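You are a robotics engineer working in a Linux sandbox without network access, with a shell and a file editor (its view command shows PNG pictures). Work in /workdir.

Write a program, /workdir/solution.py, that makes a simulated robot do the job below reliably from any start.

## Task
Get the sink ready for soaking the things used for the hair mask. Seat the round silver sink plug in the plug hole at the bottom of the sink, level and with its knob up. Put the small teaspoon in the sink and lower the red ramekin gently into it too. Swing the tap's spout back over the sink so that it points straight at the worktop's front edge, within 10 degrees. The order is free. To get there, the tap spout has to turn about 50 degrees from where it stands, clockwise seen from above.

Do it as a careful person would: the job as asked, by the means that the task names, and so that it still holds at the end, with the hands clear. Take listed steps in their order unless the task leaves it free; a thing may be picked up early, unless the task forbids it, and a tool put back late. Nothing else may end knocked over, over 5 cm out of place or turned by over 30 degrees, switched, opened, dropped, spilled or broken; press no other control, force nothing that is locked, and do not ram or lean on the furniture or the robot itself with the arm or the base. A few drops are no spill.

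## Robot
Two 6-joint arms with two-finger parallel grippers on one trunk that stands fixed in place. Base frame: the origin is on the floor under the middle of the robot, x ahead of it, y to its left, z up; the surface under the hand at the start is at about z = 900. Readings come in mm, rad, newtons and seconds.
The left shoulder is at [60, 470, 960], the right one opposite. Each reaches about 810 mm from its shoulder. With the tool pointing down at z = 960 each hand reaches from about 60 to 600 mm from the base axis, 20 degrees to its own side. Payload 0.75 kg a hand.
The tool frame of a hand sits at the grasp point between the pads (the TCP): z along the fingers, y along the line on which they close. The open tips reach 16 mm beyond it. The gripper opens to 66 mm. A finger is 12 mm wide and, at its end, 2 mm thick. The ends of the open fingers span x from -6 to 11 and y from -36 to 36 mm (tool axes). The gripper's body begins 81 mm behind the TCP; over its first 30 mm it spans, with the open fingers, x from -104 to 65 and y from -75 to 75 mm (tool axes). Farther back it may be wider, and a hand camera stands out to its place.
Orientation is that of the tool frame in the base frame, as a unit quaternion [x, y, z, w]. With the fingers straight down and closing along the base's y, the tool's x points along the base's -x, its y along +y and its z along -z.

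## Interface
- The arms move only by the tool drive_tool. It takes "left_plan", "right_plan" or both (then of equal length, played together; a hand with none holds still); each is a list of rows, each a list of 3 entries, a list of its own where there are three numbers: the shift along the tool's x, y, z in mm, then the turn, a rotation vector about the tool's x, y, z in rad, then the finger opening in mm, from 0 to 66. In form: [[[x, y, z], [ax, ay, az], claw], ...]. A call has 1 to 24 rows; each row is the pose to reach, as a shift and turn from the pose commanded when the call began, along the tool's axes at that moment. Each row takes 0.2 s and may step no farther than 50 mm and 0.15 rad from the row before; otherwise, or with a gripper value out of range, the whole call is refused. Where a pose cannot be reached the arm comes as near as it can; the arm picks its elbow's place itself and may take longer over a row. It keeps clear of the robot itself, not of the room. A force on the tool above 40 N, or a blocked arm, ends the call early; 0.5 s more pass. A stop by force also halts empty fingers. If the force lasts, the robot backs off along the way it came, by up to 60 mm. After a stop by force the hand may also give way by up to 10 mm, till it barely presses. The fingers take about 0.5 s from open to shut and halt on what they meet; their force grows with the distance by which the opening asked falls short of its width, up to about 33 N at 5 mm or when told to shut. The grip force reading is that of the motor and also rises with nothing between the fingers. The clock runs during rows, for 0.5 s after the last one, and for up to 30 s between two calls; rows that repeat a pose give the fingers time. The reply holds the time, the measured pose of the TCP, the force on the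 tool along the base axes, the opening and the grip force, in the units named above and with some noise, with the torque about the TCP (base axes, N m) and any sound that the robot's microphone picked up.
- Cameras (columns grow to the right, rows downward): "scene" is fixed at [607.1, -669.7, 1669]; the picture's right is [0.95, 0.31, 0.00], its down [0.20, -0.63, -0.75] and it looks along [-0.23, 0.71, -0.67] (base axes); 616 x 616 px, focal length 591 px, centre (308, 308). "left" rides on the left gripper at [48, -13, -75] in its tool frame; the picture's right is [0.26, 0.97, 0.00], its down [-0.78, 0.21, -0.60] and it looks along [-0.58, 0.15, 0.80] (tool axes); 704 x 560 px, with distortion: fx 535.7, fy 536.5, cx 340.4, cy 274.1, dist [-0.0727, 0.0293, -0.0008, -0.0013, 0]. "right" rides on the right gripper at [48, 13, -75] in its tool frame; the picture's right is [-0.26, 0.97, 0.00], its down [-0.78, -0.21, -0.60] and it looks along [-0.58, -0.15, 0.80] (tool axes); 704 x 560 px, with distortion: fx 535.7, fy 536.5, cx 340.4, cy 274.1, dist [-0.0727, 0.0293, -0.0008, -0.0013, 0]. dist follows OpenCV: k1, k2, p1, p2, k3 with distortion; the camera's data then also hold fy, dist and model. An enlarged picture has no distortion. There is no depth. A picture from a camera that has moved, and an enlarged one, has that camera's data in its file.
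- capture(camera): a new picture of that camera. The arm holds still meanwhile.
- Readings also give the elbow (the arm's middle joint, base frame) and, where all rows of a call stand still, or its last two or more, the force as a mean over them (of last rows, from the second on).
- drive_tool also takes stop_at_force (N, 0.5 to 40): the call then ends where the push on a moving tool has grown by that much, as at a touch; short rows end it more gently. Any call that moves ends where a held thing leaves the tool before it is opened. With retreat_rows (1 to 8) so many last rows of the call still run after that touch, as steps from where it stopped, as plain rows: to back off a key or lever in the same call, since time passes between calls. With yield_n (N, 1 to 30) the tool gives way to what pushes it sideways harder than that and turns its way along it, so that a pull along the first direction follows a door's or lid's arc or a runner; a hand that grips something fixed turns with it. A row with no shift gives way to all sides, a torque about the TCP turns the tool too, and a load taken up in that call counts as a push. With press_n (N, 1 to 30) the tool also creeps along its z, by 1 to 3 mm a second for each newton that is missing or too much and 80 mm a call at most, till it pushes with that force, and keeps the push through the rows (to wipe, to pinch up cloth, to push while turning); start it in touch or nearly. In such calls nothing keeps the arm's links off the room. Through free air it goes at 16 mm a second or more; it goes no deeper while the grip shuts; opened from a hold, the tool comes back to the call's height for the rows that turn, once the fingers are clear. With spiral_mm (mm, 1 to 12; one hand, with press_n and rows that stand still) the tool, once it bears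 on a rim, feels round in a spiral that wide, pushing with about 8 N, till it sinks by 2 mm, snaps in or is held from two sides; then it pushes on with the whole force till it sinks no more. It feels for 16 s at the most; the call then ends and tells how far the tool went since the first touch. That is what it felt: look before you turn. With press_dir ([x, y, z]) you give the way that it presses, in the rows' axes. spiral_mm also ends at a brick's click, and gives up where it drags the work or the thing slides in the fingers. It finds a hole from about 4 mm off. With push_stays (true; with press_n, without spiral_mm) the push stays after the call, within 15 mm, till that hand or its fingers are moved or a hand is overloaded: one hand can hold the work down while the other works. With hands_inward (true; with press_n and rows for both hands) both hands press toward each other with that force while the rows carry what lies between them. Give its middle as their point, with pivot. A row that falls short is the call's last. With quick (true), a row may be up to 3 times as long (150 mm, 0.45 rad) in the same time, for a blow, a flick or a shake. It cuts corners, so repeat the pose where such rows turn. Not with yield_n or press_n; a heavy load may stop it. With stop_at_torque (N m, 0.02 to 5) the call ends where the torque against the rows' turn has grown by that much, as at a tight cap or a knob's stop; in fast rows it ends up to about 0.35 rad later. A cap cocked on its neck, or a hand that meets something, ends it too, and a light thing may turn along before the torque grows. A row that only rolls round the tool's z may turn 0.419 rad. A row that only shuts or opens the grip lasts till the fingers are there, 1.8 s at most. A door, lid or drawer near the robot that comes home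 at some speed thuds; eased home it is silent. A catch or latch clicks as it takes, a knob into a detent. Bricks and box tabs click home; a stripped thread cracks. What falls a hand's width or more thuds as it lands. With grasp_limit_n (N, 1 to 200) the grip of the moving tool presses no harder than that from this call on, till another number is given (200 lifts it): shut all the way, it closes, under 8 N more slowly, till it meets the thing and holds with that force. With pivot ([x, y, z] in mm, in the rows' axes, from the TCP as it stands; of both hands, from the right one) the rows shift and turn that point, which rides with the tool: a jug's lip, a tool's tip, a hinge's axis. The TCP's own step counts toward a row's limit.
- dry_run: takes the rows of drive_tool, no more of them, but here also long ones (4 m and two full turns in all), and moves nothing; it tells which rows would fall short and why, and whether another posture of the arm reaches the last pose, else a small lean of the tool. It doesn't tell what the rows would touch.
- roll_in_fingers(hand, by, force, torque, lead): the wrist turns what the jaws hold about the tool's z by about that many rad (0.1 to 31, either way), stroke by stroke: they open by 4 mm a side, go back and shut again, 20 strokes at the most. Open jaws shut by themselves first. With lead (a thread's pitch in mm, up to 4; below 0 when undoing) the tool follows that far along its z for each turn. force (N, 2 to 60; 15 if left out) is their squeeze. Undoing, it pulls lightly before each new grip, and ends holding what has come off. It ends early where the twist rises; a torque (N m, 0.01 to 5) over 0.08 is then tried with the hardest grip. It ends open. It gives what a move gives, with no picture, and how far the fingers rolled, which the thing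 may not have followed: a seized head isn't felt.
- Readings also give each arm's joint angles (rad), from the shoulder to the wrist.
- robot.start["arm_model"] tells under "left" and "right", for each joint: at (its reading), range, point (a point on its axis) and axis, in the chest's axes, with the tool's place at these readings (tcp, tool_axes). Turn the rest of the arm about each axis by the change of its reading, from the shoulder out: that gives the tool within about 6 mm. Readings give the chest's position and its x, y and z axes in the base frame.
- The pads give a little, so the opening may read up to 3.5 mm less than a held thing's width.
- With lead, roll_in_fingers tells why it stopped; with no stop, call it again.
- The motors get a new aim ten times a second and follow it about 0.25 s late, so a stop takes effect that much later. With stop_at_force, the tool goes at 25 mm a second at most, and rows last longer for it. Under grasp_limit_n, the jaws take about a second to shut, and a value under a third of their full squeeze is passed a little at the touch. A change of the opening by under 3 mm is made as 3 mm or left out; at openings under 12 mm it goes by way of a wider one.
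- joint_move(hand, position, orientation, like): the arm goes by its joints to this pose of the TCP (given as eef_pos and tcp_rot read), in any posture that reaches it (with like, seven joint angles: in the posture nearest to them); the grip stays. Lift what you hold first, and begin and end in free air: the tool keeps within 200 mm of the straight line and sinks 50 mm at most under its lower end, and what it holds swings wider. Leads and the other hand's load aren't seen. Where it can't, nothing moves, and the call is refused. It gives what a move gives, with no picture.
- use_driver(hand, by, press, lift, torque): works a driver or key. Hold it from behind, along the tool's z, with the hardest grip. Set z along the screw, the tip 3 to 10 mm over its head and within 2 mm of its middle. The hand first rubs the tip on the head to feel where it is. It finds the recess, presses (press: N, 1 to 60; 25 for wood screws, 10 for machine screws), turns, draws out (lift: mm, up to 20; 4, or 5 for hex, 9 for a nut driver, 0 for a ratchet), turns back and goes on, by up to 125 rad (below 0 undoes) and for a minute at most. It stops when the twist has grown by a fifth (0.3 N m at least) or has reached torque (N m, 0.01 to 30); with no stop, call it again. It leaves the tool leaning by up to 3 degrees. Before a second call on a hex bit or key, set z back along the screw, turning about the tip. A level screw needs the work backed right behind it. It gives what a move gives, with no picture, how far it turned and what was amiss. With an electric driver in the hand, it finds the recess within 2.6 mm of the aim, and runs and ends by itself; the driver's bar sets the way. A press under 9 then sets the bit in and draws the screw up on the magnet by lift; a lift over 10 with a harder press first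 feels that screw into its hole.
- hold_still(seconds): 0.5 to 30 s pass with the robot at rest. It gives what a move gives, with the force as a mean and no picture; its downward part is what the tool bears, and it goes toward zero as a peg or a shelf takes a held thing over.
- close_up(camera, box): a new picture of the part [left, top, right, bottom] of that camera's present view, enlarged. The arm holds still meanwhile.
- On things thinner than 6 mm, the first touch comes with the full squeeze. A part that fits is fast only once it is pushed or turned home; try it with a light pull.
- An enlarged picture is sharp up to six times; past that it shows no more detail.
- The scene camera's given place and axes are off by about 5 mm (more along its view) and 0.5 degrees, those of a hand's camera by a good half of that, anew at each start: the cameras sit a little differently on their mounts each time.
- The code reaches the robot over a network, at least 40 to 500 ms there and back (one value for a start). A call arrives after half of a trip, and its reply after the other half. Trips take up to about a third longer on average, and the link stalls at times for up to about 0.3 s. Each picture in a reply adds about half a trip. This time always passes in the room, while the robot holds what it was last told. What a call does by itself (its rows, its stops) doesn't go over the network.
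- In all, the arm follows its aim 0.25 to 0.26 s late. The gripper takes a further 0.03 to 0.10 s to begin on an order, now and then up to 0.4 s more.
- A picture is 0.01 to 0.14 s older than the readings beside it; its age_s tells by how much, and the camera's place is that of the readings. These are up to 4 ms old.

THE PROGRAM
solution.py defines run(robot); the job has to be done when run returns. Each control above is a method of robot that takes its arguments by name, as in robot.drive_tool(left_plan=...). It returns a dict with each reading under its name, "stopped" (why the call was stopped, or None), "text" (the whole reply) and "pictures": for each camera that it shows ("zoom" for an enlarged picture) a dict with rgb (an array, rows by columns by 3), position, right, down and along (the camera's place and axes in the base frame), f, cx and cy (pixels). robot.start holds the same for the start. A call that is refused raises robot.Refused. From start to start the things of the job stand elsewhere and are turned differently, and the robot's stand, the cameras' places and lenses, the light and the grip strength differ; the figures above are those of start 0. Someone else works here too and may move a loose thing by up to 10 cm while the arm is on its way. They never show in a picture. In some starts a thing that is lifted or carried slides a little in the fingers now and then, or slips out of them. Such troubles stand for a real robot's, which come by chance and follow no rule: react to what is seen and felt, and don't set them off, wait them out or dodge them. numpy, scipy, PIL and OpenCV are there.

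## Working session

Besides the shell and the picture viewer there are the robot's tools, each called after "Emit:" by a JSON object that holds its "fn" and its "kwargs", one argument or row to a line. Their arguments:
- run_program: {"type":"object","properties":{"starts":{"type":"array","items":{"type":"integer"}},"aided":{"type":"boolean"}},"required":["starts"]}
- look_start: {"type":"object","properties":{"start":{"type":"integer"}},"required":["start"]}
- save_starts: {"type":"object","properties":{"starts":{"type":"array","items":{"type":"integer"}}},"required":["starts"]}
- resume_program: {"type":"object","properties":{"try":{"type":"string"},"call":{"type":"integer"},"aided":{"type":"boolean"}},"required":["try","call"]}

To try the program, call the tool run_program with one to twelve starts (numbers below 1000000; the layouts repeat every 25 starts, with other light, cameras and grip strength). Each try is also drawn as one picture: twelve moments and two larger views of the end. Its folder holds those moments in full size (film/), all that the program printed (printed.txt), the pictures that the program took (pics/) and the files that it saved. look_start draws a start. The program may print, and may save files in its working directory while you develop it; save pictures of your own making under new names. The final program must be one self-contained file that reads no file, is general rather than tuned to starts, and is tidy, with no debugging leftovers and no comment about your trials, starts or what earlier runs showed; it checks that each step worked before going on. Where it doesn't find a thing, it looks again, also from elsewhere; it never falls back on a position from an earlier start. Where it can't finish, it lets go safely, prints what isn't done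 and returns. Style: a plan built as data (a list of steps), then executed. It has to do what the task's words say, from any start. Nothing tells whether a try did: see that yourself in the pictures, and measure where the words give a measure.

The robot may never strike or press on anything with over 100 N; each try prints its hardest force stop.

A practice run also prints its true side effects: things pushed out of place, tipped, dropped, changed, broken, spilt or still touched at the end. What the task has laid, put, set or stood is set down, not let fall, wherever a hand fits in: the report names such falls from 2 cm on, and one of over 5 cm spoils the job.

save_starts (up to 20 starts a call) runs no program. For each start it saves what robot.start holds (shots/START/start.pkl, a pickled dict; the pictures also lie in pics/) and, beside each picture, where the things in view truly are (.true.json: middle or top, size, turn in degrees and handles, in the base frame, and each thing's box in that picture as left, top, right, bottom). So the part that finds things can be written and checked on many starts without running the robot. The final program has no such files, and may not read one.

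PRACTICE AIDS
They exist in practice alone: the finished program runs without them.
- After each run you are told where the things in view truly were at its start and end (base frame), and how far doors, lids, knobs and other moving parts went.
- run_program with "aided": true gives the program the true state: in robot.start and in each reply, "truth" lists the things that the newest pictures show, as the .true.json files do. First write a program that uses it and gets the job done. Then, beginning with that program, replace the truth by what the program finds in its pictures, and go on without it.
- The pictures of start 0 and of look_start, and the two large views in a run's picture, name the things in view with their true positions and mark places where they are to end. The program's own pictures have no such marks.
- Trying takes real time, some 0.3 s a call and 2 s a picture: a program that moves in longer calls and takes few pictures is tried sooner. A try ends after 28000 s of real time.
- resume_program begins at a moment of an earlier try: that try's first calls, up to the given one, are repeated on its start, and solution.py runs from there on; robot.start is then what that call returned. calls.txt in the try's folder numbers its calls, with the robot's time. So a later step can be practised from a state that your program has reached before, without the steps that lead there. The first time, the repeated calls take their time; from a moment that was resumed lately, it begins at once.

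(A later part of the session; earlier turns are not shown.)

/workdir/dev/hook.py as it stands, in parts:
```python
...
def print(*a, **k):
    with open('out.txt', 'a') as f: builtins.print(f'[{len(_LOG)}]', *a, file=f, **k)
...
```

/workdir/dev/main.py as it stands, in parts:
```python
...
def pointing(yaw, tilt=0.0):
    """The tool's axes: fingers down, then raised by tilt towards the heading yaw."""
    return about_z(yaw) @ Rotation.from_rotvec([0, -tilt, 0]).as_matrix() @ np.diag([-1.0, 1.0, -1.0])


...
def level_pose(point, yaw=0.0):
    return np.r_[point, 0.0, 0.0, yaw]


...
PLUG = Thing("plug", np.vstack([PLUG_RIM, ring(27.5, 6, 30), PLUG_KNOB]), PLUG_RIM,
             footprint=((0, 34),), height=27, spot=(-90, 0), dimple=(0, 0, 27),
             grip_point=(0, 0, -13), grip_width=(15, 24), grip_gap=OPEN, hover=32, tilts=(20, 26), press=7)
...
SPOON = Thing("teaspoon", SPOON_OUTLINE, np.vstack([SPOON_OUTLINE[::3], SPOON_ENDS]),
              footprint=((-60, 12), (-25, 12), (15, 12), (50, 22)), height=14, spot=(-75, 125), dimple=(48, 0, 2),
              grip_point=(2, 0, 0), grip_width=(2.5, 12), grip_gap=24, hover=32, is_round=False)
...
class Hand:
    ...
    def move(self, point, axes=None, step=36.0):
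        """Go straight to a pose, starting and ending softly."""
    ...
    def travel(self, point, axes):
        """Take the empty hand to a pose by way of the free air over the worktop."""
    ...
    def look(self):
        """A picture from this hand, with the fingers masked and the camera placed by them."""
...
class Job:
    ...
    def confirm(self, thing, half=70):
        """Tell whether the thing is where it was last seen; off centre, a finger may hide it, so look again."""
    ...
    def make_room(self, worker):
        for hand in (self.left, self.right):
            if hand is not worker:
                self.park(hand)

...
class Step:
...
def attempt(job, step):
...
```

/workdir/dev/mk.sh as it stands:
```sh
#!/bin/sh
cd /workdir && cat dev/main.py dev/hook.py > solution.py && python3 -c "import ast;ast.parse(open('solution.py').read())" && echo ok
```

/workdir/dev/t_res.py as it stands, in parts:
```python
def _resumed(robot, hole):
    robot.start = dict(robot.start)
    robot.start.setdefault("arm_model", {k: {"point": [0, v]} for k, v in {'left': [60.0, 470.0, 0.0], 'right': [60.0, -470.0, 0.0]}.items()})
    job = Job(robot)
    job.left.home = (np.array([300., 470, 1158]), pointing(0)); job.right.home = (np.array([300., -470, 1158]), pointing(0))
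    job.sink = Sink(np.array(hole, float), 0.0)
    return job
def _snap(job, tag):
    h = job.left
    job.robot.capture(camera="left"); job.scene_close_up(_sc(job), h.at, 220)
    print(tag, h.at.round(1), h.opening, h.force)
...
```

View /tmp/a.png

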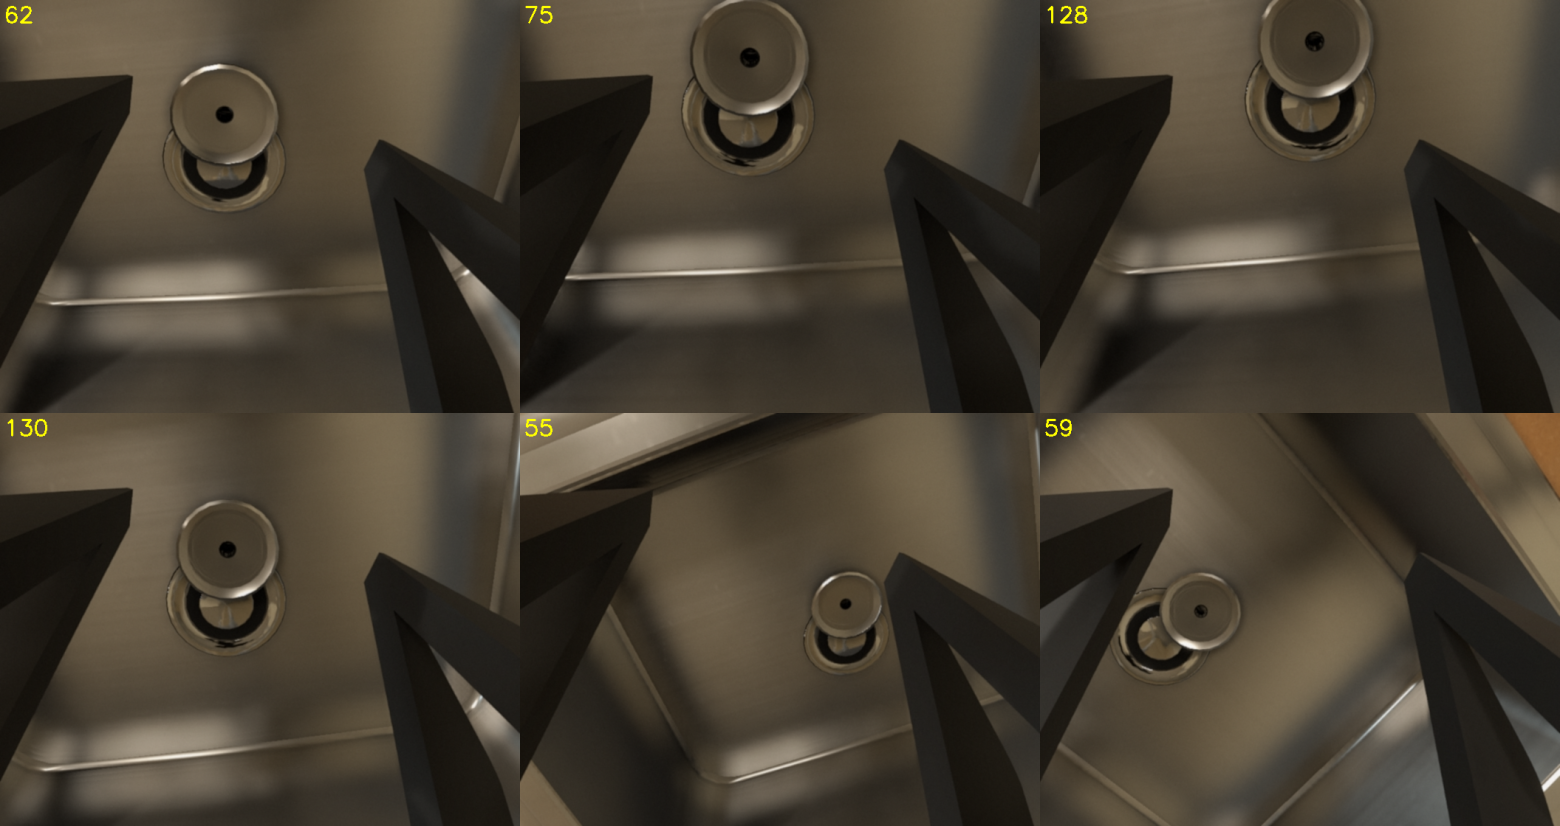

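```bash
cd /workdir; cat dev/t_res.py dev/t_f2.py; grep -n "" runs/027_start4/out.txt | sed -n 18,50p | cut -c1-170; sed -n 88,100p runs/027_start4/calls.txt | cut -c1-120
```

```text
def _resumed(robot, hole):
    robot.start = dict(robot.start)
    robot.start.setdefault("arm_model", {k: {"point": [0, v]} for k, v in {'left': [60.0, 470.0, 0.0], 'right': [60.0, -470.0, 0.0]}.items()})
    job = Job(robot)
    job.left.home = (np.array([300., 470, 1158]), pointing(0)); job.right.home = (np.array([300., -470, 1158]), pointing(0))
    job.sink = Sink(np.array(hole, float), 0.0)
    return job
def _snap(job, tag):
    h = job.left
    job.robot.capture(camera="left"); job.scene_close_up(_sc(job), h.at, 220)
    print(tag, h.at.round(1), h.opening, h.force)
_S = []
def _sc(job):
    if not _S: _S.append(job.scene())
    return _S[0]
for _n in ('tip_over', 'draw_out'):
    def _mk(n):
        f = getattr(Job, n)
        def g(s, *a):
            _snap(s, 'before ' + n); f(s, *a); _snap(s, 'after ' + n)
        setattr(Job, n, g)
    _mk(_n)
def _run(robot):
    job = _resumed(robot, HOLE); h = job.left
    job.seen[FALLEN_PLUG] = level_pose(AT)
    h.travel(np.array([400., 260, 1000]), pointing(-0.5))
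    for p in ((330, 330, 1050), (300, 400, 1100), (350, 300, 1000)):
        h.move(np.array(p, float)); h.look()
    _loc = Job.locate
    def loc(s, t):
        if t is PLUG and FALLEN_PLUG in s.seen: raise Lost('skip')
        _loc(s, t)
    Job.locate = loc
    print(attempt(job, Step('plug', Job.seat_plug, tries=3)))
    job.make_room(None)
18:[89] gripped teaspoon left 5.1 turn -47 tilt 0
19:[89] spot [-75.  95.   0.] 5
20:[92] Error: DROP teaspoon 1 [-187.  112.  231.]
21:[93] Setback while trying to put the teaspoon in the sink: dropped
22:[105] survey [('teaspoon', array([522.3, -44.5,  -0.1]))]
23:[107] confirm teaspoon [468.14 -65.18 897.94  -0.38  -0.05   3.15] 0.53
24:[109] confirm teaspoon [440.96 -65.6  898.96  -0.42  -0.07   3.2 ] 0.56
25:[112] scan teaspoon [408.78 315.21 728.39   0.14   0.33   4.34] 0.88
26:[114] confirm teaspoon [413.94 319.13 729.7    0.1    0.33   4.33] 0.89
27:[114] Done: put the teaspoon in the sink
28:[118] seat plug [ 1.5 -3.   0. ] [573.7  228.38 728.21   0.02   0.03  -0.  ]
29:[118] Done: see that the plug is still seated
30:[120] Done: take the hands clear
31:[120] cpu 22
88 119.4 s drive_tool
89 120.9 s drive_tool
90 122.7 s drive_tool
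91 123.7 s drive_tool
92 126.1 s drive_tool
93 127.7 s drive_tool
94 129.2 s drive_tool
95 131.2 s drive_tool
96 132.7 s drive_tool
97 135.6 s drive_tool
98 135.8 s capture
99 136.2 s close_up
100 137.2 s close_up
```

```bash
cd /workdir && cat > dev/t_f3.py <<'EOF'
for _n in ('draw_out',):
    def _mk(n):
        f = getattr(Job, n)
        def g(s, *a):
            _snap(s, 'before ' + n); f(s, *a); _snap(s, 'after ' + n)
        setattr(Job, n, g)
    _mk(_n)
def _run(robot):
    job = _resumed(robot, HOLE); h = job.left
    job.seen[PLUG] = level_pose(HOLE)
    job.seen[SPOON] = level_pose(AT, 4.33)
    h.travel(np.array([400., 260, 1000]), pointing(-0.5))
    for p in ((330, 330, 1050), (300, 400, 1100), (350, 300, 1000)):
        h.move(np.array(p, float)); h.look()
    job.confirm(SPOON); job.strays.add(SPOON)
    print(attempt(job, Step('spoon', Job.put_in_sink, (SPOON,), tries=3)))
    job.make_room(None)
HOLE, AT = (574.05,231.53,727.26), [410, 317, 727.]
EOF
cat dev/main.py dev/hook.py dev/t_res.py dev/t_f3.py > solution.py
```

```text
(no output)
```

Emit:
{"fn": "resume_program", "kwargs": {
  "try": "027_start4",
  "call": 96
}}

```text
start 4: the program ran to its end; ended at 298 s after 126 calls; force stops 0; side effects: none; picture: runs/035_start4/film.png
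truly, at the start (base frame, mm): plug middle [271.0, 171.0, 913.0], turned 121.0 degrees; kitchen sink plug hole top [575.0, 228.0, 730.0], turned -90.0 degrees; teaspoon middle [265.0, 410.0, 907.0], turned 107.0 degrees; sink bowl middle [547.0, 228.0, 742.0], turned -90.0 degrees; ramekin middle [272.0, 2.0, 923.0], turned 4.0 degrees; tap spout middle [730.0, 168.0, 1172.0], turned to 50.0 degrees (shut 0.0, open 60.0); dish brush middle [420.0, 575.0, 920.0], turned 2.0 degrees; ramekin middle [550.0, -425.0, 923.0], turned -90.0 degrees; silicone spatula middle [518.0, -640.0, 906.0], turned -87.0 degrees; sponge middle [650.0, 565.0, 916.0]; kitchen scale middle [605.0, -270.0, 909.0], turned -86.0 degrees; egg bowl middle [675.0, -540.0, 934.0], turned -90.0 degrees; egg middle [680.0, -519.0, 927.0], turned 84.0 degrees
truly, at the end (base frame, mm): plug middle [577.0, 225.0, 743.0], turned 154.0 degrees; kitchen sink plug hole top [575.0, 228.0, 730.0], turned -90.0 degrees; teaspoon middle [488.0, 348.0, 737.0], turned -121.0 degrees; sink bowl middle [547.0, 228.0, 742.0], turned -90.0 degrees; ramekin middle [272.0, 2.0, 923.0], turned 4.0 degrees; tap spout middle [730.0, 168.0, 1172.0], turned to 50.0 degrees (shut 0.0, open 60.0); dish brush middle [420.0, 575.0, 920.0], turned 2.0 degrees; ramekin middle [550.0, -425.0, 923.0], turned -90.0 degrees; silicone spatula middle [518.0, -640.0, 906.0], turned -87.0 degrees; sponge middle [650.0, 565.0, 916.0]; kitchen scale middle [605.0, -270.0, 909.0], turned -86.0 degrees; egg bowl middle [675.0, -540.0, 934.0], turned -90.0 degrees; egg middle [680.0, -519.0, 927.0], turned 84.0 degrees
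truly, parts that move: tap spout turns from 0 (shut) to 60 (open) degrees: 50 at the start, 50 to 50 on the way, 50 at the end; tap lever turns from 0 (shut) to 40 (open) degrees: 0 at the start, 0 to 0 on the way, 0 at the end
```

```bash
cd /workdir && cat runs/035_start4/out.txt | cut -c1-170; cat dev/p.py
```

```text
[10] confirm teaspoon [414.04 319.35 729.83   0.11   0.33   4.33] 0.89
[20] survey [('teaspoon', array([521.9, -44.8,  -0. ]))]
[22] confirm teaspoon [463.   -64.18 897.76  -0.39  -0.05   3.17] 0.61
[24] confirm teaspoon [436.76 -65.46 899.29  -0.37  -0.04   3.25] 0.51
[27] scan teaspoon [409.69 316.5  727.53   0.13   0.33   4.33] 0.85
[29] confirm teaspoon [414.24 319.44 730.23   0.1    0.33   4.33] 0.90
[32] before draw_out [418.6 314.6 920. ] 65.9 [ 2.5 -0.9  6.8]
[36] near teaspoon [425.07 322.14 731.2    0.     0.     4.33]
[52] touch 6.5 op 0.0
[70] after draw_out [466.4 219.2 792.5] 65.9 [-0.5  0.5 -6.7]
[74] confirm teaspoon [467.04 267.52 728.37   0.14   0.3    4.32] 0.81
[78] near teaspoon [474.29 268.62 729.91   0.     0.     4.3 ]
[80] near teaspoon [474.29 267.05 729.43   0.     0.     4.3 ]
[93] touch 1.5 op 25.4
[95] gripped teaspoon left 4.7 turn -87 tilt 0
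[95] spot [-75. 110.   0.] -113
[115] touch 10.2 op 4.7
[124] confirm teaspoon [482.19 351.41 729.99  -0.06  -0.02   4.1 ] 0.82
[124] True
[126] cpu 12
import sys; sys.path.insert(0,'/workdir/dev')
from lg import *
start,log=load(sys.argv[1]); ims=[]
idx=[i+1 for i,(n,k,r) in enumerate(log) if n in('capture','close_up') and not (n=='capture' and k['camera']=='scene')]
sel=eval('idx'+sys.argv[4]) if len(sys.argv)>4 else idx
for i in sel:
    im=list(log[i-1][2]['pictures'].values())[0]['rgb']; im=np.ascontiguousarray((255*(im/255)**.65).astype(np.uint8))
    if im.shape[0]==im.shape[1]: im=cv2.copyMakeBorder(cv2.resize(im,(560,560)),0,0,72,72,0)
    cv2.putText(im,str(i),(5,30),0,1,(255,255,0),2); ims.append(im)
mont(ims,int(sys.argv[2]),int(sys.argv[3]))
```

```bash
cd /workdir; cp dev/main.py dev/main_v28.py; sh dev/mk.sh; cat dev/sm2.sh
```

```text
ok
#!/bin/sh
for d in /workdir/runs/$1_*; do echo "== $d"; grep -h "Setback\|Not done\|Error\|fmt\|seat plug\|gripped\|confirm\|spot" $d/out.txt | sed 's/Setback while trying to [^:]*:/SB/; s/\(seat plug \[[^]]*\]\).*/\1/; s/confirm \([a-z ]*\) \[ *\([0-9]*\)[.0-9]* *\([-0-9]*\).* \([-0-9.]*\) *\]/c \1 \2 \3 \4/; s/overturned plug/OP/; s/teaspoon/sp/; s/gripped/g/; s/ turn/ y/; s/ tilt/ t/; s/ left//; s/Error: //' | tr -s ' ' | cut -c1-110 | head -40 | tr '\n' ';'; echo; done
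```

Emit:
{"fn": "run_program", "kwargs": {
  "starts": [64,65,66,67,68,69,70,71,72,73,74,75]
}}

```text
start 64: the program ran to its end; ended at 290 s after 176 calls; force stops 0; side effects: none; picture: runs/036_start64/film.png
truly, at the start (base frame, mm): plug middle [285.0, 225.0, 913.0], turned 61.0 degrees; kitchen sink plug hole top [575.0, 328.0, 730.0], turned -90.0 degrees; teaspoon middle [296.0, 387.0, 907.0], turned -92.0 degrees; sink bowl middle [547.0, 328.0, 742.0], turned -90.0 degrees; ramekin middle [276.0, 4.0, 923.0], turned 59.0 degrees; tap spout middle [730.0, 268.0, 1172.0], turned to 50.0 degrees (shut 0.0, open 60.0); dish brush middle [420.0, 675.0, 920.0], turned 2.0 degrees; silicone spatula middle [518.0, -540.0, 906.0], turned -87.0 degrees; ramekin middle [550.0, -325.0, 923.0], turned -90.0 degrees; kitchen scale tare button middle [523.0, -231.0, 919.0], slid to -0.0 (shut 0.0, open 2.0); spoon middle [585.0, -645.0, 909.0], turned -82.0 degrees; egg bowl middle [675.0, -440.0, 934.0], turned -90.0 degrees; egg middle [680.0, -460.0, 928.0], turned -83.0 degrees; egg middle [680.0, -419.0, 927.0], turned 84.0 degrees
truly, at the end (base frame, mm): plug middle [575.0, 329.0, 744.0], turned 91.0 degrees; kitchen sink plug hole top [575.0, 328.0, 730.0], turned -90.0 degrees; teaspoon middle [485.0, 426.0, 737.0], turned 1.0 degrees; sink bowl middle [547.0, 328.0, 742.0], turned -90.0 degrees; ramekin middle [482.0, 214.0, 753.0], turned 128.0 degrees; tap spout middle [702.0, 329.0, 1172.0], turned to -1.1 degrees (shut 0.0, open 60.0); silicone spatula middle [518.0, -540.0, 906.0], turned -87.0 degrees; ramekin middle [550.0, -325.0, 923.0], turned -90.0 degrees; kitchen scale tare button middle [523.0,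 -231.0, 919.0], slid to -0.0 (shut 0.0, open 2.0); spoon middle [585.0, -645.0, 909.0], turned -82.0 degrees; egg bowl middle [675.0, -440.0, 934.0], turned -90.0 degrees; egg middle [680.0, -460.0, 928.0], turned -83.0 degrees; egg middle [680.0, -419.0, 927.0], turned 84.0 degrees
truly, parts that move: tap spout turns from 0 (shut) to 60 (open) degrees: 50 at the start, -1.1 to 50 on the way, -1.1 at the end; kitchen scale tare button slides from 0 (shut) to 2 (open) mm: -0 at the start, -0 to -0 on the way, -0 at the end; tap lever turns from 0 (shut) to 40 (open) degrees: 0 at the start, 0 to 0 on the way, 0 at the end; left kitchen unit sink cupboard door turns from 0 (shut) to 94 (open) degrees: 0 at the start, 0 to 0 on the way, 0 at the end; top left kitchen unit drawer slides from 0 (shut) to 475 (open) mm: 0 at the start, 0 to 0 on the way, 0 at the end; right kitchen unit sink cupboard door turns from 0 (shut) to 94 (open) degrees: 0 at the start, 0 to 0 on the way, 0 at the end; kettle lid turns from 0 (shut) to 82 (open) degrees: -0 at the start, -0 to -0 on the way, -0 at the end

start 65: the program ran to its end; ended at 283 s after 216 calls; force stops 0; side effects: none; picture: runs/036_start65/film.png
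truly, at the start (base frame, mm): plug middle [283.0, 66.0, 913.0], turned -43.0 degrees; kitchen sink plug hole top [575.0, 278.0, 730.0], turned -90.0 degrees; teaspoon middle [275.0, 221.0, 907.0], turned -107.0 degrees; sink bowl middle [547.0, 278.0, 742.0], turned -90.0 degrees; ramekin middle [285.0, -59.0, 923.0], turned 105.0 degrees; tap spout middle [730.0, 218.0, 1172.0], turned to 50.0 degrees (shut 0.0, open 60.0); dish brush middle [420.0, 625.0, 920.0], turned 2.0 degrees; ramekin middle [550.0, -375.0, 923.0], turned -90.0 degrees; silicone spatula middle [518.0, -590.0, 906.0], turned -87.0 degrees; kitchen scale tare button middle [523.0, -281.0, 919.0], slid to -0.0 (shut 0.0, open 2.0); egg bowl middle [675.0, -490.0, 934.0], turned -90.0 degrees; egg middle [680.0, -469.0, 927.0], turned 84.0 degrees; egg middle [680.0, -510.0, 928.0], turned -83.0 degrees; sponge middle [650.0, 615.0, 916.0]
truly, at the end (base frame, mm): plug middle [574.0, 279.0, 744.0], turned -3.0 degrees; kitchen sink plug hole top [575.0, 278.0, 730.0], turned -90.0 degrees; teaspoon middle [503.0, 374.0, 737.0], turned 5.0 degrees; sink bowl middle [547.0, 278.0, 742.0], turned -90.0 degrees; ramekin middle [486.0, 163.0, 753.0], turned 99.0 degrees; tap spout middle [702.0, 279.0, 1172.0], turned to -1.1 degrees (shut 0.0, open 60.0); ramekin middle [550.0, -375.0, 923.0], turned -90.0 degrees; silicone spatula middle [518.0, -590.0, 906.0], turned -87.0 degrees; kitchen scale tare button middle [523.0, -281.0, 919.0], slid to -0.0 (shut 0.0, open 2.0); egg bowl middle [675.0, -490.0, 934.0], turned -90.0 degrees; egg middle [680.0, -469.0, 927.0], turned 84.0 degrees; egg middle [680.0, -510.0, 928.0], turned -83.0 degrees
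truly, parts that move: tap spout turns from 0 (shut) to 60 (open) degrees: 50 at the start, -1.1 to 50 on the way, -1.1 at the end; kitchen scale tare button slides from 0 (shut) to 2 (open) mm: -0 at the start, -0 to -0 on the way, -0 at the end; tap lever turns from 0 (shut) to 40 (open) degrees: 0 at the start, 0 to 0 on the way, 0 at the end

start 66: the program ran to its end; ended at 271 s after 199 calls; force stops 0; side effects: none; picture: runs/036_start66/film.png
truly, at the start (base frame, mm): plug middle [276.0, 144.0, 913.0], turned 112.0 degrees; kitchen sink plug hole top [575.0, 278.0, 730.0], turned -90.0 degrees; teaspoon middle [271.0, 288.0, 908.0], turned -135.0 degrees; sink bowl middle [547.0, 278.0, 742.0], turned -90.0 degrees; ramekin middle [319.0, -76.0, 923.0], turned 84.0 degrees; tap spout middle [730.0, 218.0, 1172.0], turned to 50.0 degrees (shut 0.0, open 60.0); dish brush middle [420.0, 625.0, 920.0], turned 2.0 degrees; ramekin middle [550.0, -375.0, 923.0], turned -90.0 degrees; silicone spatula middle [518.0, -590.0, 906.0], turned -87.0 degrees; kitchen scale tare button middle [523.0, -281.0, 919.0], slid to -0.0 (shut 0.0, open 2.0); top left kitchen unit drawer middle [478.0, -372.0, 770.0], slid to 0.0 (shut 0.0, open 475.0); egg bowl middle [675.0, -490.0, 934.0], turned -90.0 degrees; egg middle [680.0, -469.0, 927.0], turned 84.0 degrees; egg middle [680.0, -510.0, 928.0], turned -83.0 degrees; sponge middle [650.0, 615.0, 916.0]
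truly, at the end (base frame, mm): plug middle [574.0, 278.0, 743.0], turned 150.0 degrees; kitchen sink plug hole top [575.0, 278.0, 730.0], turned -90.0 degrees; teaspoon middle [484.0, 381.0, 737.0], turned 6.0 degrees; sink bowl middle [547.0, 278.0, 742.0], turned -90.0 degrees; ramekin middle [487.0, 166.0, 753.0], turned 135.0 degrees; tap spout middle [702.0, 279.0, 1172.0], turned to -0.7 degrees (shut 0.0, open 60.0); ramekin middle [550.0, -375.0, 923.0], turned -90.0 degrees; silicone spatula middle [518.0, -590.0, 906.0], turned -87.0 degrees; kitchen scale tare button middle [523.0, -281.0, 919.0], slid to -0.0 (shut 0.0, open 2.0); top left kitchen unit drawer middle [478.0, -372.0, 770.0], slid to 0.0 (shut 0.0, open 475.0); egg bowl middle [675.0, -490.0, 934.0], turned -90.0 degrees; egg middle [680.0, -469.0, 927.0], turned 84.0 degrees; egg middle [680.0, -510.0, 928.0], turned -83.0 degrees
truly, parts that move: tap spout turns from 0 (shut) to 60 (open) degrees: 50 at the start, -0.7 to 50 on the way, -0.7 at the end; kitchen scale tare button slides from 0 (shut) to 2 (open) mm: -0 at the start, -0 to -0 on the way, -0 at the end; top left kitchen unit drawer slides from 0 (shut) to 475 (open) mm: 0 at the start, 0 to 0 on the way, 0 at the end; tap lever turns from 0 (shut) to 40 (open) degrees: 0 at the start, 0 to 0 on the way, 0 at the end; left kitchen unit sink cupboard door turns from 0 (shut) to 94 (open) degrees: 0 at the start, 0 to 0 on the way, 0 at the end; second left kitchen unit drawer slides from 0 (shut) to 475 (open) mm: 0 at the start, 0 to 0 on the way, 0 at the end; right kitchen unit sink cupboard door turns from 0 (shut) to 94 (open) degrees: 0 at the start, 0 to 0 on the way, 0 at the end; kettle lid turns from 0 (shut)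 to 82 (open) degrees: -0 at the start, -0 to -0 on the way, -0 at the end

start 67: the program ran to its end; ended at 306 s after 212 calls; force stops 0; side effects: none; picture: runs/036_start67/film.png
truly, at the start (base frame, mm): plug middle [258.0, 39.0, 913.0], turned -178.0 degrees; kitchen sink plug hole top [575.0, 228.0, 730.0], turned -90.0 degrees; teaspoon middle [288.0, 318.0, 907.0], turned -80.0 degrees; sink bowl middle [547.0, 228.0, 742.0], turned -90.0 degrees; ramekin middle [371.0, -97.0, 923.0], turned -24.0 degrees; tap spout middle [730.0, 168.0, 1172.0], turned to 50.0 degrees (shut 0.0, open 60.0); dish brush middle [420.0, 575.0, 920.0], turned 2.0 degrees; ramekin middle [550.0, -425.0, 923.0], turned -90.0 degrees; kitchen scale tare button middle [523.0, -331.0, 919.0], slid to -0.0 (shut 0.0, open 2.0); silicone spatula middle [518.0, -640.0, 906.0], turned -87.0 degrees; sponge middle [650.0, 565.0, 916.0]; kitchen scale middle [605.0, -270.0, 909.0], turned -86.0 degrees; egg bowl middle [675.0, -540.0, 934.0], turned -90.0 degrees; egg middle [680.0, -519.0, 927.0], turned 84.0 degrees
truly, at the end (base frame, mm): plug middle [577.0, 228.0, 744.0], turned -138.0 degrees; kitchen sink plug hole top [575.0, 228.0, 730.0], turned -90.0 degrees; teaspoon middle [486.0, 323.0, 737.0], turned 0.0 degrees; sink bowl middle [547.0, 228.0, 742.0], turned -90.0 degrees; ramekin middle [487.0, 115.0, 753.0], turned -6.0 degrees; tap spout middle [702.0, 230.0, 1172.0], turned to -1.3 degrees (shut 0.0, open 60.0); dish brush middle [420.0, 575.0, 920.0], turned 2.0 degrees; ramekin middle [550.0, -425.0, 923.0], turned -90.0 degrees; kitchen scale tare button middle [523.0, -331.0, 919.0], slid to -0.0 (shut 0.0, open 2.0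); silicone spatula middle [518.0, -640.0, 906.0], turned -87.0 degrees; kitchen scale middle [605.0, -270.0, 909.0], turned -86.0 degrees; egg bowl middle [675.0, -540.0, 934.0], turned -90.0 degrees; egg middle [680.0, -519.0, 927.0], turned 84.0 degrees
truly, parts that move: tap spout turns from 0 (shut) to 60 (open) degrees: 50 at the start, -1.3 to 50 on the way, -1.3 at the end; kitchen scale tare button slides from 0 (shut) to 2 (open) mm: -0 at the start, -0 to -0 on the way, -0 at the end; tap lever turns from 0 (shut) to 40 (open) degrees: 0 at the start, 0 to 0 on the way, 0 at the end; top left kitchen unit drawer slides from 0 (shut) to 475 (open) mm: 0 at the start, 0 to 0 on the way, 0 at the end; kettle switch turns from 0 (shut) to 14 (open) degrees: 0 at the start, 0 to 0 on the way, 0 at the end

start 68: the program ran to its end; ended at 257 s after 174 calls; force stops 0; side effects: none; picture: runs/036_start68/film.png
truly, at the start (base frame, mm): plug middle [294.0, 205.0, 915.0], turned -179.0 degrees; kitchen sink plug hole top [575.0, 328.0, 730.0], turned -90.0 degrees; teaspoon middle [283.0, 413.0, 907.0], turned 66.0 degrees; sink bowl middle [547.0, 328.0, 742.0], turned -90.0 degrees; ramekin middle [287.0, 9.0, 923.0], turned 59.0 degrees; tap spout middle [730.0, 268.0, 1172.0], turned to 50.0 degrees (shut 0.0, open 60.0); dish brush middle [420.0, 675.0, 920.0], turned 2.0 degrees; silicone spatula middle [518.0, -540.0, 906.0], turned -87.0 degrees; ramekin middle [550.0, -325.0, 923.0], turned -90.0 degrees; kitchen scale tare button middle [523.0, -231.0, 919.0], slid to -0.0 (shut 0.0, open 2.0); spoon middle [585.0, -645.0, 909.0], turned -82.0 degrees; egg bowl middle [675.0, -440.0, 934.0], turned -90.0 degrees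; egg middle [680.0, -460.0, 928.0], turned -83.0 degrees; egg middle [680.0, -419.0, 927.0], turned 84.0 degrees
truly, at the end (base frame, mm): plug middle [574.0, 329.0, 744.0], turned -149.0 degrees; kitchen sink plug hole top [575.0, 328.0, 730.0], turned -90.0 degrees; teaspoon middle [482.0, 422.0, 737.0], turned 6.0 degrees; sink bowl middle [547.0, 328.0, 742.0], turned -90.0 degrees; ramekin middle [488.0, 213.0, 753.0], turned 132.0 degrees; tap spout middle [702.0, 329.0, 1172.0], turned to -0.9 degrees (shut 0.0, open 60.0); dish brush middle [420.0, 675.0, 920.0], turned 2.0 degrees; silicone spatula middle [518.0, -540.0, 906.0], turned -87.0 degrees; ramekin middle [550.0, -325.0, 923.0], turned -90.0 degrees; kitchen scale tare button middle [523.0, -231.0, 919.0], slid to -0.0 (shut 0.0, open 2.0); spoon middle [585.0, -645.0, 909.0], turned -82.0 degrees; egg bowl middle [675.0, -440.0, 934.0], turned -90.0 degrees; egg middle [680.0, -460.0, 928.0], turned -83.0 degrees; egg middle [680.0, -419.0, 927.0], turned 84.0 degrees
truly, parts that move: tap spout turns from 0 (shut) to 60 (open) degrees: 50 at the start, -0.9 to 50 on the way, -0.9 at the end; kitchen scale tare button slides from 0 (shut) to 2 (open) mm: -0 at the start, -0 to -0 on the way, -0 at the end; tap lever turns from 0 (shut) to 40 (open) degrees: 0 at the start, 0 to 0 on the way, 0 at the end

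start 69: the program ran to its end; ended at 285 s after 199 calls; force stops 0; side effects: none; picture: runs/036_start69/film.png
truly, at the start (base frame, mm): plug middle [286.0, 50.0, 913.0], turned 97.0 degrees; kitchen sink plug hole top [575.0, 228.0, 730.0], turned -90.0 degrees; teaspoon middle [249.0, 231.0, 907.0], turned -80.0 degrees; sink bowl middle [547.0, 228.0, 742.0], turned -90.0 degrees; ramekin middle [349.0, -158.0, 923.0], turned 5.0 degrees; tap spout middle [730.0, 168.0, 1172.0], turned to 50.0 degrees (shut 0.0, open 60.0); dish brush middle [420.0, 575.0, 920.0], turned 2.0 degrees; ramekin middle [550.0, -425.0, 923.0], turned -90.0 degrees; kitchen scale tare button middle [523.0, -331.0, 919.0], slid to -0.0 (shut 0.0, open 2.0); silicone spatula middle [518.0, -640.0, 906.0], turned -87.0 degrees; sponge middle [650.0, 565.0, 916.0]; kitchen scale middle [605.0, -270.0, 909.0], turned -86.0 degrees; egg bowl middle [675.0, -540.0, 934.0], turned -90.0 degrees; egg middle [680.0, -519.0, 927.0], turned 84.0 degrees
truly, at the end (base frame, mm): plug middle [576.0, 229.0, 744.0], turned 134.0 degrees; kitchen sink plug hole top [575.0, 228.0, 730.0], turned -90.0 degrees; teaspoon middle [503.0, 328.0, 737.0], turned 3.0 degrees; sink bowl middle [547.0, 228.0, 742.0], turned -90.0 degrees; ramekin middle [483.0, 114.0, 753.0], turned 13.0 degrees; tap spout middle [702.0, 230.0, 1172.0], turned to -1.2 degrees (shut 0.0, open 60.0); dish brush middle [420.0, 575.0, 920.0], turned 2.0 degrees; ramekin middle [550.0, -425.0, 923.0], turned -90.0 degrees; kitchen scale tare button middle [523.0, -331.0, 919.0], slid to -0.0 (shut 0.0, open 2.0); silicone spatula middle [518.0, -640.0, 906.0], turned -87.0 degrees; sponge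 middle [650.0, 565.0, 916.0]; kitchen scale middle [605.0, -270.0, 909.0], turned -86.0 degrees; egg bowl middle [675.0, -540.0, 934.0], turned -90.0 degrees; egg middle [680.0, -519.0, 927.0], turned 84.0 degrees
truly, parts that move: tap spout turns from 0 (shut) to 60 (open) degrees: 50 at the start, -1.2 to 50 on the way, -1.2 at the end; kitchen scale tare button slides from 0 (shut) to 2 (open) mm: -0 at the start, -0 to -0 on the way, -0 at the end; tap lever turns from 0 (shut) to 40 (open) degrees: 0 at the start, 0 to 0 on the way, 0 at the end

start 70: the program ran to its end; ended at 421 s after 273 calls; force stops 0; side effects: none; picture: runs/036_start70/film.png
truly, at the start (base frame, mm): plug middle [280.0, 64.0, 913.0], turned -31.0 degrees; kitchen sink plug hole top [575.0, 278.0, 730.0], turned -90.0 degrees; teaspoon middle [275.0, 292.0, 907.0], turned 127.0 degrees; sink bowl middle [547.0, 278.0, 742.0], turned -90.0 degrees; ramekin middle [356.0, -111.0, 923.0], turned -157.0 degrees; tap spout middle [730.0, 218.0, 1172.0], turned to 50.0 degrees (shut 0.0, open 60.0); dish brush middle [420.0, 625.0, 920.0], turned 2.0 degrees; ramekin middle [550.0, -375.0, 923.0], turned -90.0 degrees; silicone spatula middle [518.0, -590.0, 906.0], turned -87.0 degrees; top left kitchen unit drawer middle [478.0, -372.0, 770.0], slid to 0.0 (shut 0.0, open 475.0); egg bowl middle [675.0, -490.0, 934.0], turned -90.0 degrees; egg middle [680.0, -469.0, 927.0], turned 84.0 degrees; egg middle [680.0, -510.0, 928.0], turned -83.0 degrees; sponge middle [650.0, 615.0, 916.0]
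truly, at the end (base frame, mm): plug middle [571.0, 279.0, 744.0], turned 12.0 degrees; kitchen sink plug hole top [575.0, 278.0, 730.0], turned -90.0 degrees; teaspoon middle [497.0, 374.0, 737.0], turned -179.0 degrees; sink bowl middle [547.0, 278.0, 742.0], turned -90.0 degrees; ramekin middle [488.0, 168.0, 753.0], turned -127.0 degrees; tap spout middle [702.0, 280.0, 1172.0], turned to -1.4 degrees (shut 0.0, open 60.0); ramekin middle [550.0, -375.0, 923.0], turned -90.0 degrees; silicone spatula middle [518.0, -590.0, 906.0], turned -87.0 degrees; kitchen scale tare button middle [523.0, -281.0, 919.0], slid to -0.0 (shut 0.0, open 2.0); top left kitchen unit drawer middle [478.0, -372.0, 770.0], slid to 0.0 (shut 0.0, open 475.0); egg bowl middle [675.0, -490.0, 934.0], turned -90.0 degrees; egg middle [680.0, -469.0, 927.0], turned 84.0 degrees; egg middle [680.0, -510.0, 928.0], turned -83.0 degrees; sponge middle [650.0, 615.0, 916.0]
truly, parts that move: tap spout turns from 0 (shut) to 60 (open) degrees: 50 at the start, -1.4 to 50.1 on the way, -1.4 at the end; top left kitchen unit drawer slides from 0 (shut) to 475 (open) mm: 0 at the start, 0 to 0 on the way, 0 at the end; tap lever turns from 0 (shut) to 40 (open) degrees: 0 at the start, 0 to 0 on the way, 0 at the end; kitchen scale tare button slides from 0 (shut) to 2 (open) mm: -0 at the start, -0 to -0 on the way, -0 at the end; left kitchen unit sink cupboard door turns from 0 (shut) to 94 (open) degrees: 0 at the start, 0 to 0 on the way, 0 at the end; second left kitchen unit drawer slides from 0 (shut) to 475 (open) mm: 0 at the start, 0 to 0 on the way, 0 at the end; right kitchen unit sink cupboard door turns from 0 (shut) to 94 (open) degrees: 0 at the start, 0 to 0 on the way, 0 at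 the end; kettle lid turns from 0 (shut) to 82 (open) degrees: -0 at the start, -0 to -0 on the way, -0 at the end

start 71: the program ran to its end; ended at 283 s after 177 calls; force stops 0; side effects: none; picture: runs/036_start71/film.png
truly, at the start (base frame, mm): plug middle [272.0, 171.0, 913.0], turned 134.0 degrees; kitchen sink plug hole top [575.0, 278.0, 730.0], turned -90.0 degrees; teaspoon middle [275.0, 412.0, 907.0], turned -50.0 degrees; sink bowl middle [547.0, 278.0, 742.0], turned -90.0 degrees; ramekin middle [283.0, -31.0, 923.0], turned 13.0 degrees; tap spout middle [730.0, 218.0, 1172.0], turned to 50.0 degrees (shut 0.0, open 60.0); dish brush middle [420.0, 625.0, 920.0], turned 2.0 degrees; ramekin middle [550.0, -375.0, 923.0], turned -90.0 degrees; silicone spatula middle [518.0, -590.0, 906.0], turned -87.0 degrees; kitchen scale tare button middle [523.0, -281.0, 919.0], slid to -0.0 (shut 0.0, open 2.0); top left kitchen unit drawer middle [478.0, -372.0, 770.0], slid to 0.0 (shut 0.0, open 475.0); egg bowl middle [675.0, -490.0, 934.0], turned -90.0 degrees; egg middle [680.0, -469.0, 927.0], turned 84.0 degrees; egg middle [680.0, -510.0, 928.0], turned -83.0 degrees
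truly, at the end (base frame, mm): plug middle [572.0, 279.0, 743.0], turned 164.0 degrees; kitchen sink plug hole top [575.0, 278.0, 730.0], turned -90.0 degrees; teaspoon middle [498.0, 371.0, 737.0], turned 5.0 degrees; sink bowl middle [547.0, 278.0, 742.0], turned -90.0 degrees; ramekin middle [485.0, 160.0, 753.0], turned 45.0 degrees; tap spout middle [702.0, 280.0, 1172.0], turned to -1.5 degrees (shut 0.0, open 60.0); ramekin middle [550.0, -375.0, 923.0], turned -90.0 degrees; silicone spatula middle [518.0, -590.0, 906.0], turned -87.0 degrees; kitchen scale tare button middle [523.0, -281.0, 919.0], slid to -0.0 (shut 0.0, open 2.0); top left kitchen unit drawer middle [478.0, -372.0, 770.0], slid to 0.0 (shut 0.0, open 475.0); egg bowl middle [675.0, -490.0, 934.0], turned -90.0 degrees; egg middle [680.0, -469.0, 927.0], turned 84.0 degrees; egg middle [680.0, -510.0, 928.0], turned -83.0 degrees
truly, parts that move: tap spout turns from 0 (shut) to 60 (open) degrees: 50 at the start, -1.5 to 50 on the way, -1.5 at the end; kitchen scale tare button slides from 0 (shut) to 2 (open) mm: -0 at the start, -0 to -0 on the way, -0 at the end; top left kitchen unit drawer slides from 0 (shut) to 475 (open) mm: 0 at the start, 0 to 0 on the way, 0 at the end; tap lever turns from 0 (shut) to 40 (open) degrees: 0 at the start, 0 to 0 on the way, 0 at the end; left kitchen unit sink cupboard door turns from 0 (shut) to 94 (open) degrees: 0 at the start, 0 to 0 on the way, 0 at the end; right kitchen unit sink cupboard door turns from 0 (shut) to 94 (open) degrees: 0 at the start, 0 to 0 on the way, 0 at the end; kettle lid turns from 0 (shut) to 82 (open) degrees: -0 at the start, -0 to -0 on the way, -0 at the end

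start 72: the program ran to its end; ended at 266 s after 165 calls; force stops 0; side effects: none; picture: runs/036_start72/film.png
truly, at the start (base frame, mm): plug middle [277.0, 256.0, 913.0], turned -179.0 degrees; kitchen sink plug hole top [575.0, 278.0, 730.0], turned -90.0 degrees; teaspoon middle [278.0, 392.0, 907.0], turned -50.0 degrees; sink bowl middle [547.0, 278.0, 742.0], turned -90.0 degrees; ramekin middle [350.0, -57.0, 923.0], turned -169.0 degrees; tap spout middle [730.0, 218.0, 1172.0], turned to 50.0 degrees (shut 0.0, open 60.0); dish brush middle [420.0, 625.0, 920.0], turned 2.0 degrees; ramekin middle [550.0, -375.0, 923.0], turned -90.0 degrees; silicone spatula middle [518.0, -590.0, 906.0], turned -87.0 degrees; egg bowl middle [675.0, -490.0, 934.0], turned -90.0 degrees; egg middle [680.0, -469.0, 927.0], turned 84.0 degrees; egg middle [680.0, -510.0, 928.0], turned -83.0 degrees
truly, at the end (base frame, mm): plug middle [574.0, 277.0, 744.0], turned -159.0 degrees; kitchen sink plug hole top [575.0, 278.0, 730.0], turned -90.0 degrees; teaspoon middle [486.0, 370.0, 737.0], turned 10.0 degrees; sink bowl middle [547.0, 278.0, 742.0], turned -90.0 degrees; ramekin middle [487.0, 160.0, 753.0], turned -141.0 degrees; tap spout middle [702.0, 279.0, 1172.0], turned to -0.7 degrees (shut 0.0, open 60.0); dish brush middle [420.0, 625.0, 920.0], turned 2.0 degrees; ramekin middle [550.0, -375.0, 923.0], turned -90.0 degrees; silicone spatula middle [518.0, -590.0, 906.0], turned -87.0 degrees; egg bowl middle [675.0, -490.0, 934.0], turned -90.0 degrees; egg middle [680.0, -469.0, 927.0], turned 84.0 degrees; egg middle [680.0, -510.0, 928.0], turned -83.0 degrees
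truly, parts that move: tap spout turns from 0 (shut) to 60 (open) degrees: 50 at the start, -0.7 to 50.1 on the way, -0.7 at the end; tap lever turns from 0 (shut) to 40 (open) degrees: 0 at the start, 0 to 0 on the way, 0 at the end; kitchen scale tare button slides from 0 (shut) to 2 (open) mm: -0 at the start, -0 to -0 on the way, -0 at the end

start 73: the program ran to its end; ended at 597 s after 442 calls; force stops 0; side effects: ramekin was dropped, not set down; picture: runs/036_start73/film.png
truly, at the start (base frame, mm): plug middle [267.0, 117.0, 913.0], turned 136.0 degrees; kitchen sink plug hole top [575.0, 278.0, 730.0], turned -90.0 degrees; teaspoon middle [269.0, 348.0, 907.0], turned 121.0 degrees; sink bowl middle [547.0, 278.0, 742.0], turned -90.0 degrees; ramekin middle [291.0, -76.0, 923.0], turned 141.0 degrees; tap spout middle [730.0, 218.0, 1172.0], turned to 50.0 degrees (shut 0.0, open 60.0); dish brush middle [420.0, 625.0, 920.0], turned 2.0 degrees; ramekin middle [550.0, -375.0, 923.0], turned -90.0 degrees; silicone spatula middle [518.0, -590.0, 906.0], turned -87.0 degrees; top left kitchen unit drawer middle [478.0, -372.0, 770.0], slid to 0.0 (shut 0.0, open 475.0); egg bowl middle [675.0, -490.0, 934.0], turned -90.0 degrees; egg middle [680.0, -469.0, 927.0], turned 84.0 degrees; egg middle [680.0, -510.0, 928.0], turned -83.0 degrees; sponge middle [650.0, 615.0, 916.0]
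truly, at the end (base frame, mm): 
truly, parts that move: tap spout turns from 0 (shut) to 60 (open) degrees: 50 at the start, 50 to 50 on the way, 50 at the end; top left kitchen unit drawer slides from 0 (shut) to 475 (open) mm: 0 at the start, 0 to 0 on the way, 0 at the end; tap lever turns from 0 (shut) to 40 (open) degrees: 0 at the start, 0 to 0 on the way, 0 at the end; kitchen scale tare button slides from 0 (shut) to 2 (open) mm: -0 at the start, -0 to -0 on the way, -0 at the end; left kitchen unit sink cupboard door turns from 0 (shut) to 94 (open) degrees: 0 at the start, 0 to 0 on the way, 0 at the end

start 74: the program ran to its end; ended at 355 s after 258 calls; force stops 0; side effects: none; picture: runs/036_start74/film.png
truly, at the start (base frame, mm): plug middle [265.0, 125.0, 913.0], turned -117.0 degrees; kitchen sink plug hole top [575.0, 278.0, 730.0], turned -90.0 degrees; teaspoon middle [266.0, 321.0, 907.0], turned -94.0 degrees; sink bowl middle [547.0, 278.0, 742.0], turned -90.0 degrees; ramekin middle [317.0, -124.0, 923.0], turned -92.0 degrees; tap spout middle [730.0, 218.0, 1172.0], turned to 50.0 degrees (shut 0.0, open 60.0); dish brush middle [420.0, 625.0, 920.0], turned 2.0 degrees; ramekin middle [550.0, -375.0, 923.0], turned -90.0 degrees; silicone spatula middle [518.0, -590.0, 906.0], turned -87.0 degrees; kitchen scale tare button middle [523.0, -281.0, 919.0], slid to -0.0 (shut 0.0, open 2.0); egg bowl middle [675.0, -490.0, 934.0], turned -90.0 degrees; egg middle [680.0, -469.0, 927.0], turned 84.0 degrees; egg middle [680.0, -510.0, 928.0], turned -83.0 degrees
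truly, at the end (base frame, mm): plug middle [576.0, 280.0, 744.0], turned -92.0 degrees; kitchen sink plug hole top [575.0, 278.0, 730.0], turned -90.0 degrees; teaspoon middle [486.0, 371.0, 737.0], turned 4.0 degrees; sink bowl middle [547.0, 278.0, 742.0], turned -90.0 degrees; ramekin middle [488.0, 160.0, 753.0], turned -102.0 degrees; tap spout middle [702.0, 281.0, 1172.0], turned to -2.0 degrees (shut 0.0, open 60.0); dish brush middle [420.0, 625.0, 920.0], turned 2.0 degrees; ramekin middle [550.0, -375.0, 923.0], turned -90.0 degrees; silicone spatula middle [518.0, -590.0, 906.0], turned -87.0 degrees; kitchen scale tare button middle [523.0, -281.0, 919.0], slid to -0.0 (shut 0.0, open 2.0); egg bowl middle [675.0, -490.0, 934.0], turned -90.0 degrees; egg middle [680.0, -469.0, 927.0], turned 84.0 degrees; egg middle [680.0, -510.0, 928.0], turned -83.0 degrees; sponge middle [650.0, 615.0, 916.0]
truly, parts that move: tap spout turns from 0 (shut) to 60 (open) degrees: 50 at the start, -2 to 50.1 on the way, -2 at the end; kitchen scale tare button slides from 0 (shut) to 2 (open) mm: -0 at the start, -0 to -0 on the way, -0 at the end; tap lever turns from 0 (shut) to 40 (open) degrees: 0 at the start, 0 to 0 on the way, 0 at the end; kettle switch turns from 0 (shut) to 14 (open) degrees: 0 at the start, 0 to 0 on the way, 0 at the end

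start 75: the program ran to its end; ended at 334 s after 248 calls; force stops 0; side effects: none; picture: runs/036_start75/film.png
truly, at the start (base frame, mm): plug middle [268.0, 77.0, 913.0], turned 179.0 degrees; kitchen sink plug hole top [575.0, 278.0, 730.0], turned -90.0 degrees; teaspoon middle [290.0, 211.0, 907.0], turned 68.0 degrees; sink bowl middle [547.0, 278.0, 742.0], turned -90.0 degrees; ramekin middle [368.0, -95.0, 923.0], turned 171.0 degrees; tap spout middle [730.0, 218.0, 1172.0], turned to 50.0 degrees (shut 0.0, open 60.0); dish brush middle [420.0, 625.0, 920.0], turned 2.0 degrees; ramekin middle [550.0, -375.0, 923.0], turned -90.0 degrees; silicone spatula middle [518.0, -590.0, 906.0], turned -87.0 degrees; kitchen scale tare button middle [523.0, -281.0, 919.0], slid to -0.0 (shut 0.0, open 2.0); egg bowl middle [675.0, -490.0, 934.0], turned -90.0 degrees; egg middle [680.0, -469.0, 927.0], turned 84.0 degrees; egg middle [680.0, -510.0, 928.0], turned -83.0 degrees
truly, at the end (base frame, mm): plug middle [574.0, 278.0, 744.0], turned -140.0 degrees; kitchen sink plug hole top [575.0, 278.0, 730.0], turned -90.0 degrees; teaspoon middle [501.0, 370.0, 737.0], turned -173.0 degrees; sink bowl middle [547.0, 278.0, 742.0], turned -90.0 degrees; ramekin middle [489.0, 161.0, 753.0], turned 171.0 degrees; tap spout middle [702.0, 279.0, 1172.0], turned to -0.5 degrees (shut 0.0, open 60.0); ramekin middle [550.0, -375.0, 923.0], turned -90.0 degrees; silicone spatula middle [518.0, -590.0, 906.0], turned -87.0 degrees; kitchen scale tare button middle [523.0, -281.0, 919.0], slid to -0.0 (shut 0.0, open 2.0); egg bowl middle [675.0, -490.0, 934.0], turned -90.0 degrees; egg middle [680.0, -469.0, 927.0], turned 84.0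 degrees; egg middle [680.0, -510.0, 928.0], turned -83.0 degrees
truly, parts that move: tap spout turns from 0 (shut) to 60 (open) degrees: 50 at the start, -0.5 to 50 on the way, -0.5 at the end; kitchen scale tare button slides from 0 (shut) to 2 (open) mm: -0 at the start, -0 to -0 on the way, -0 at the end; tap lever turns from 0 (shut) to 40 (open) degrees: 0 at the start, 0 to 0 on the way, 0 at the end
```

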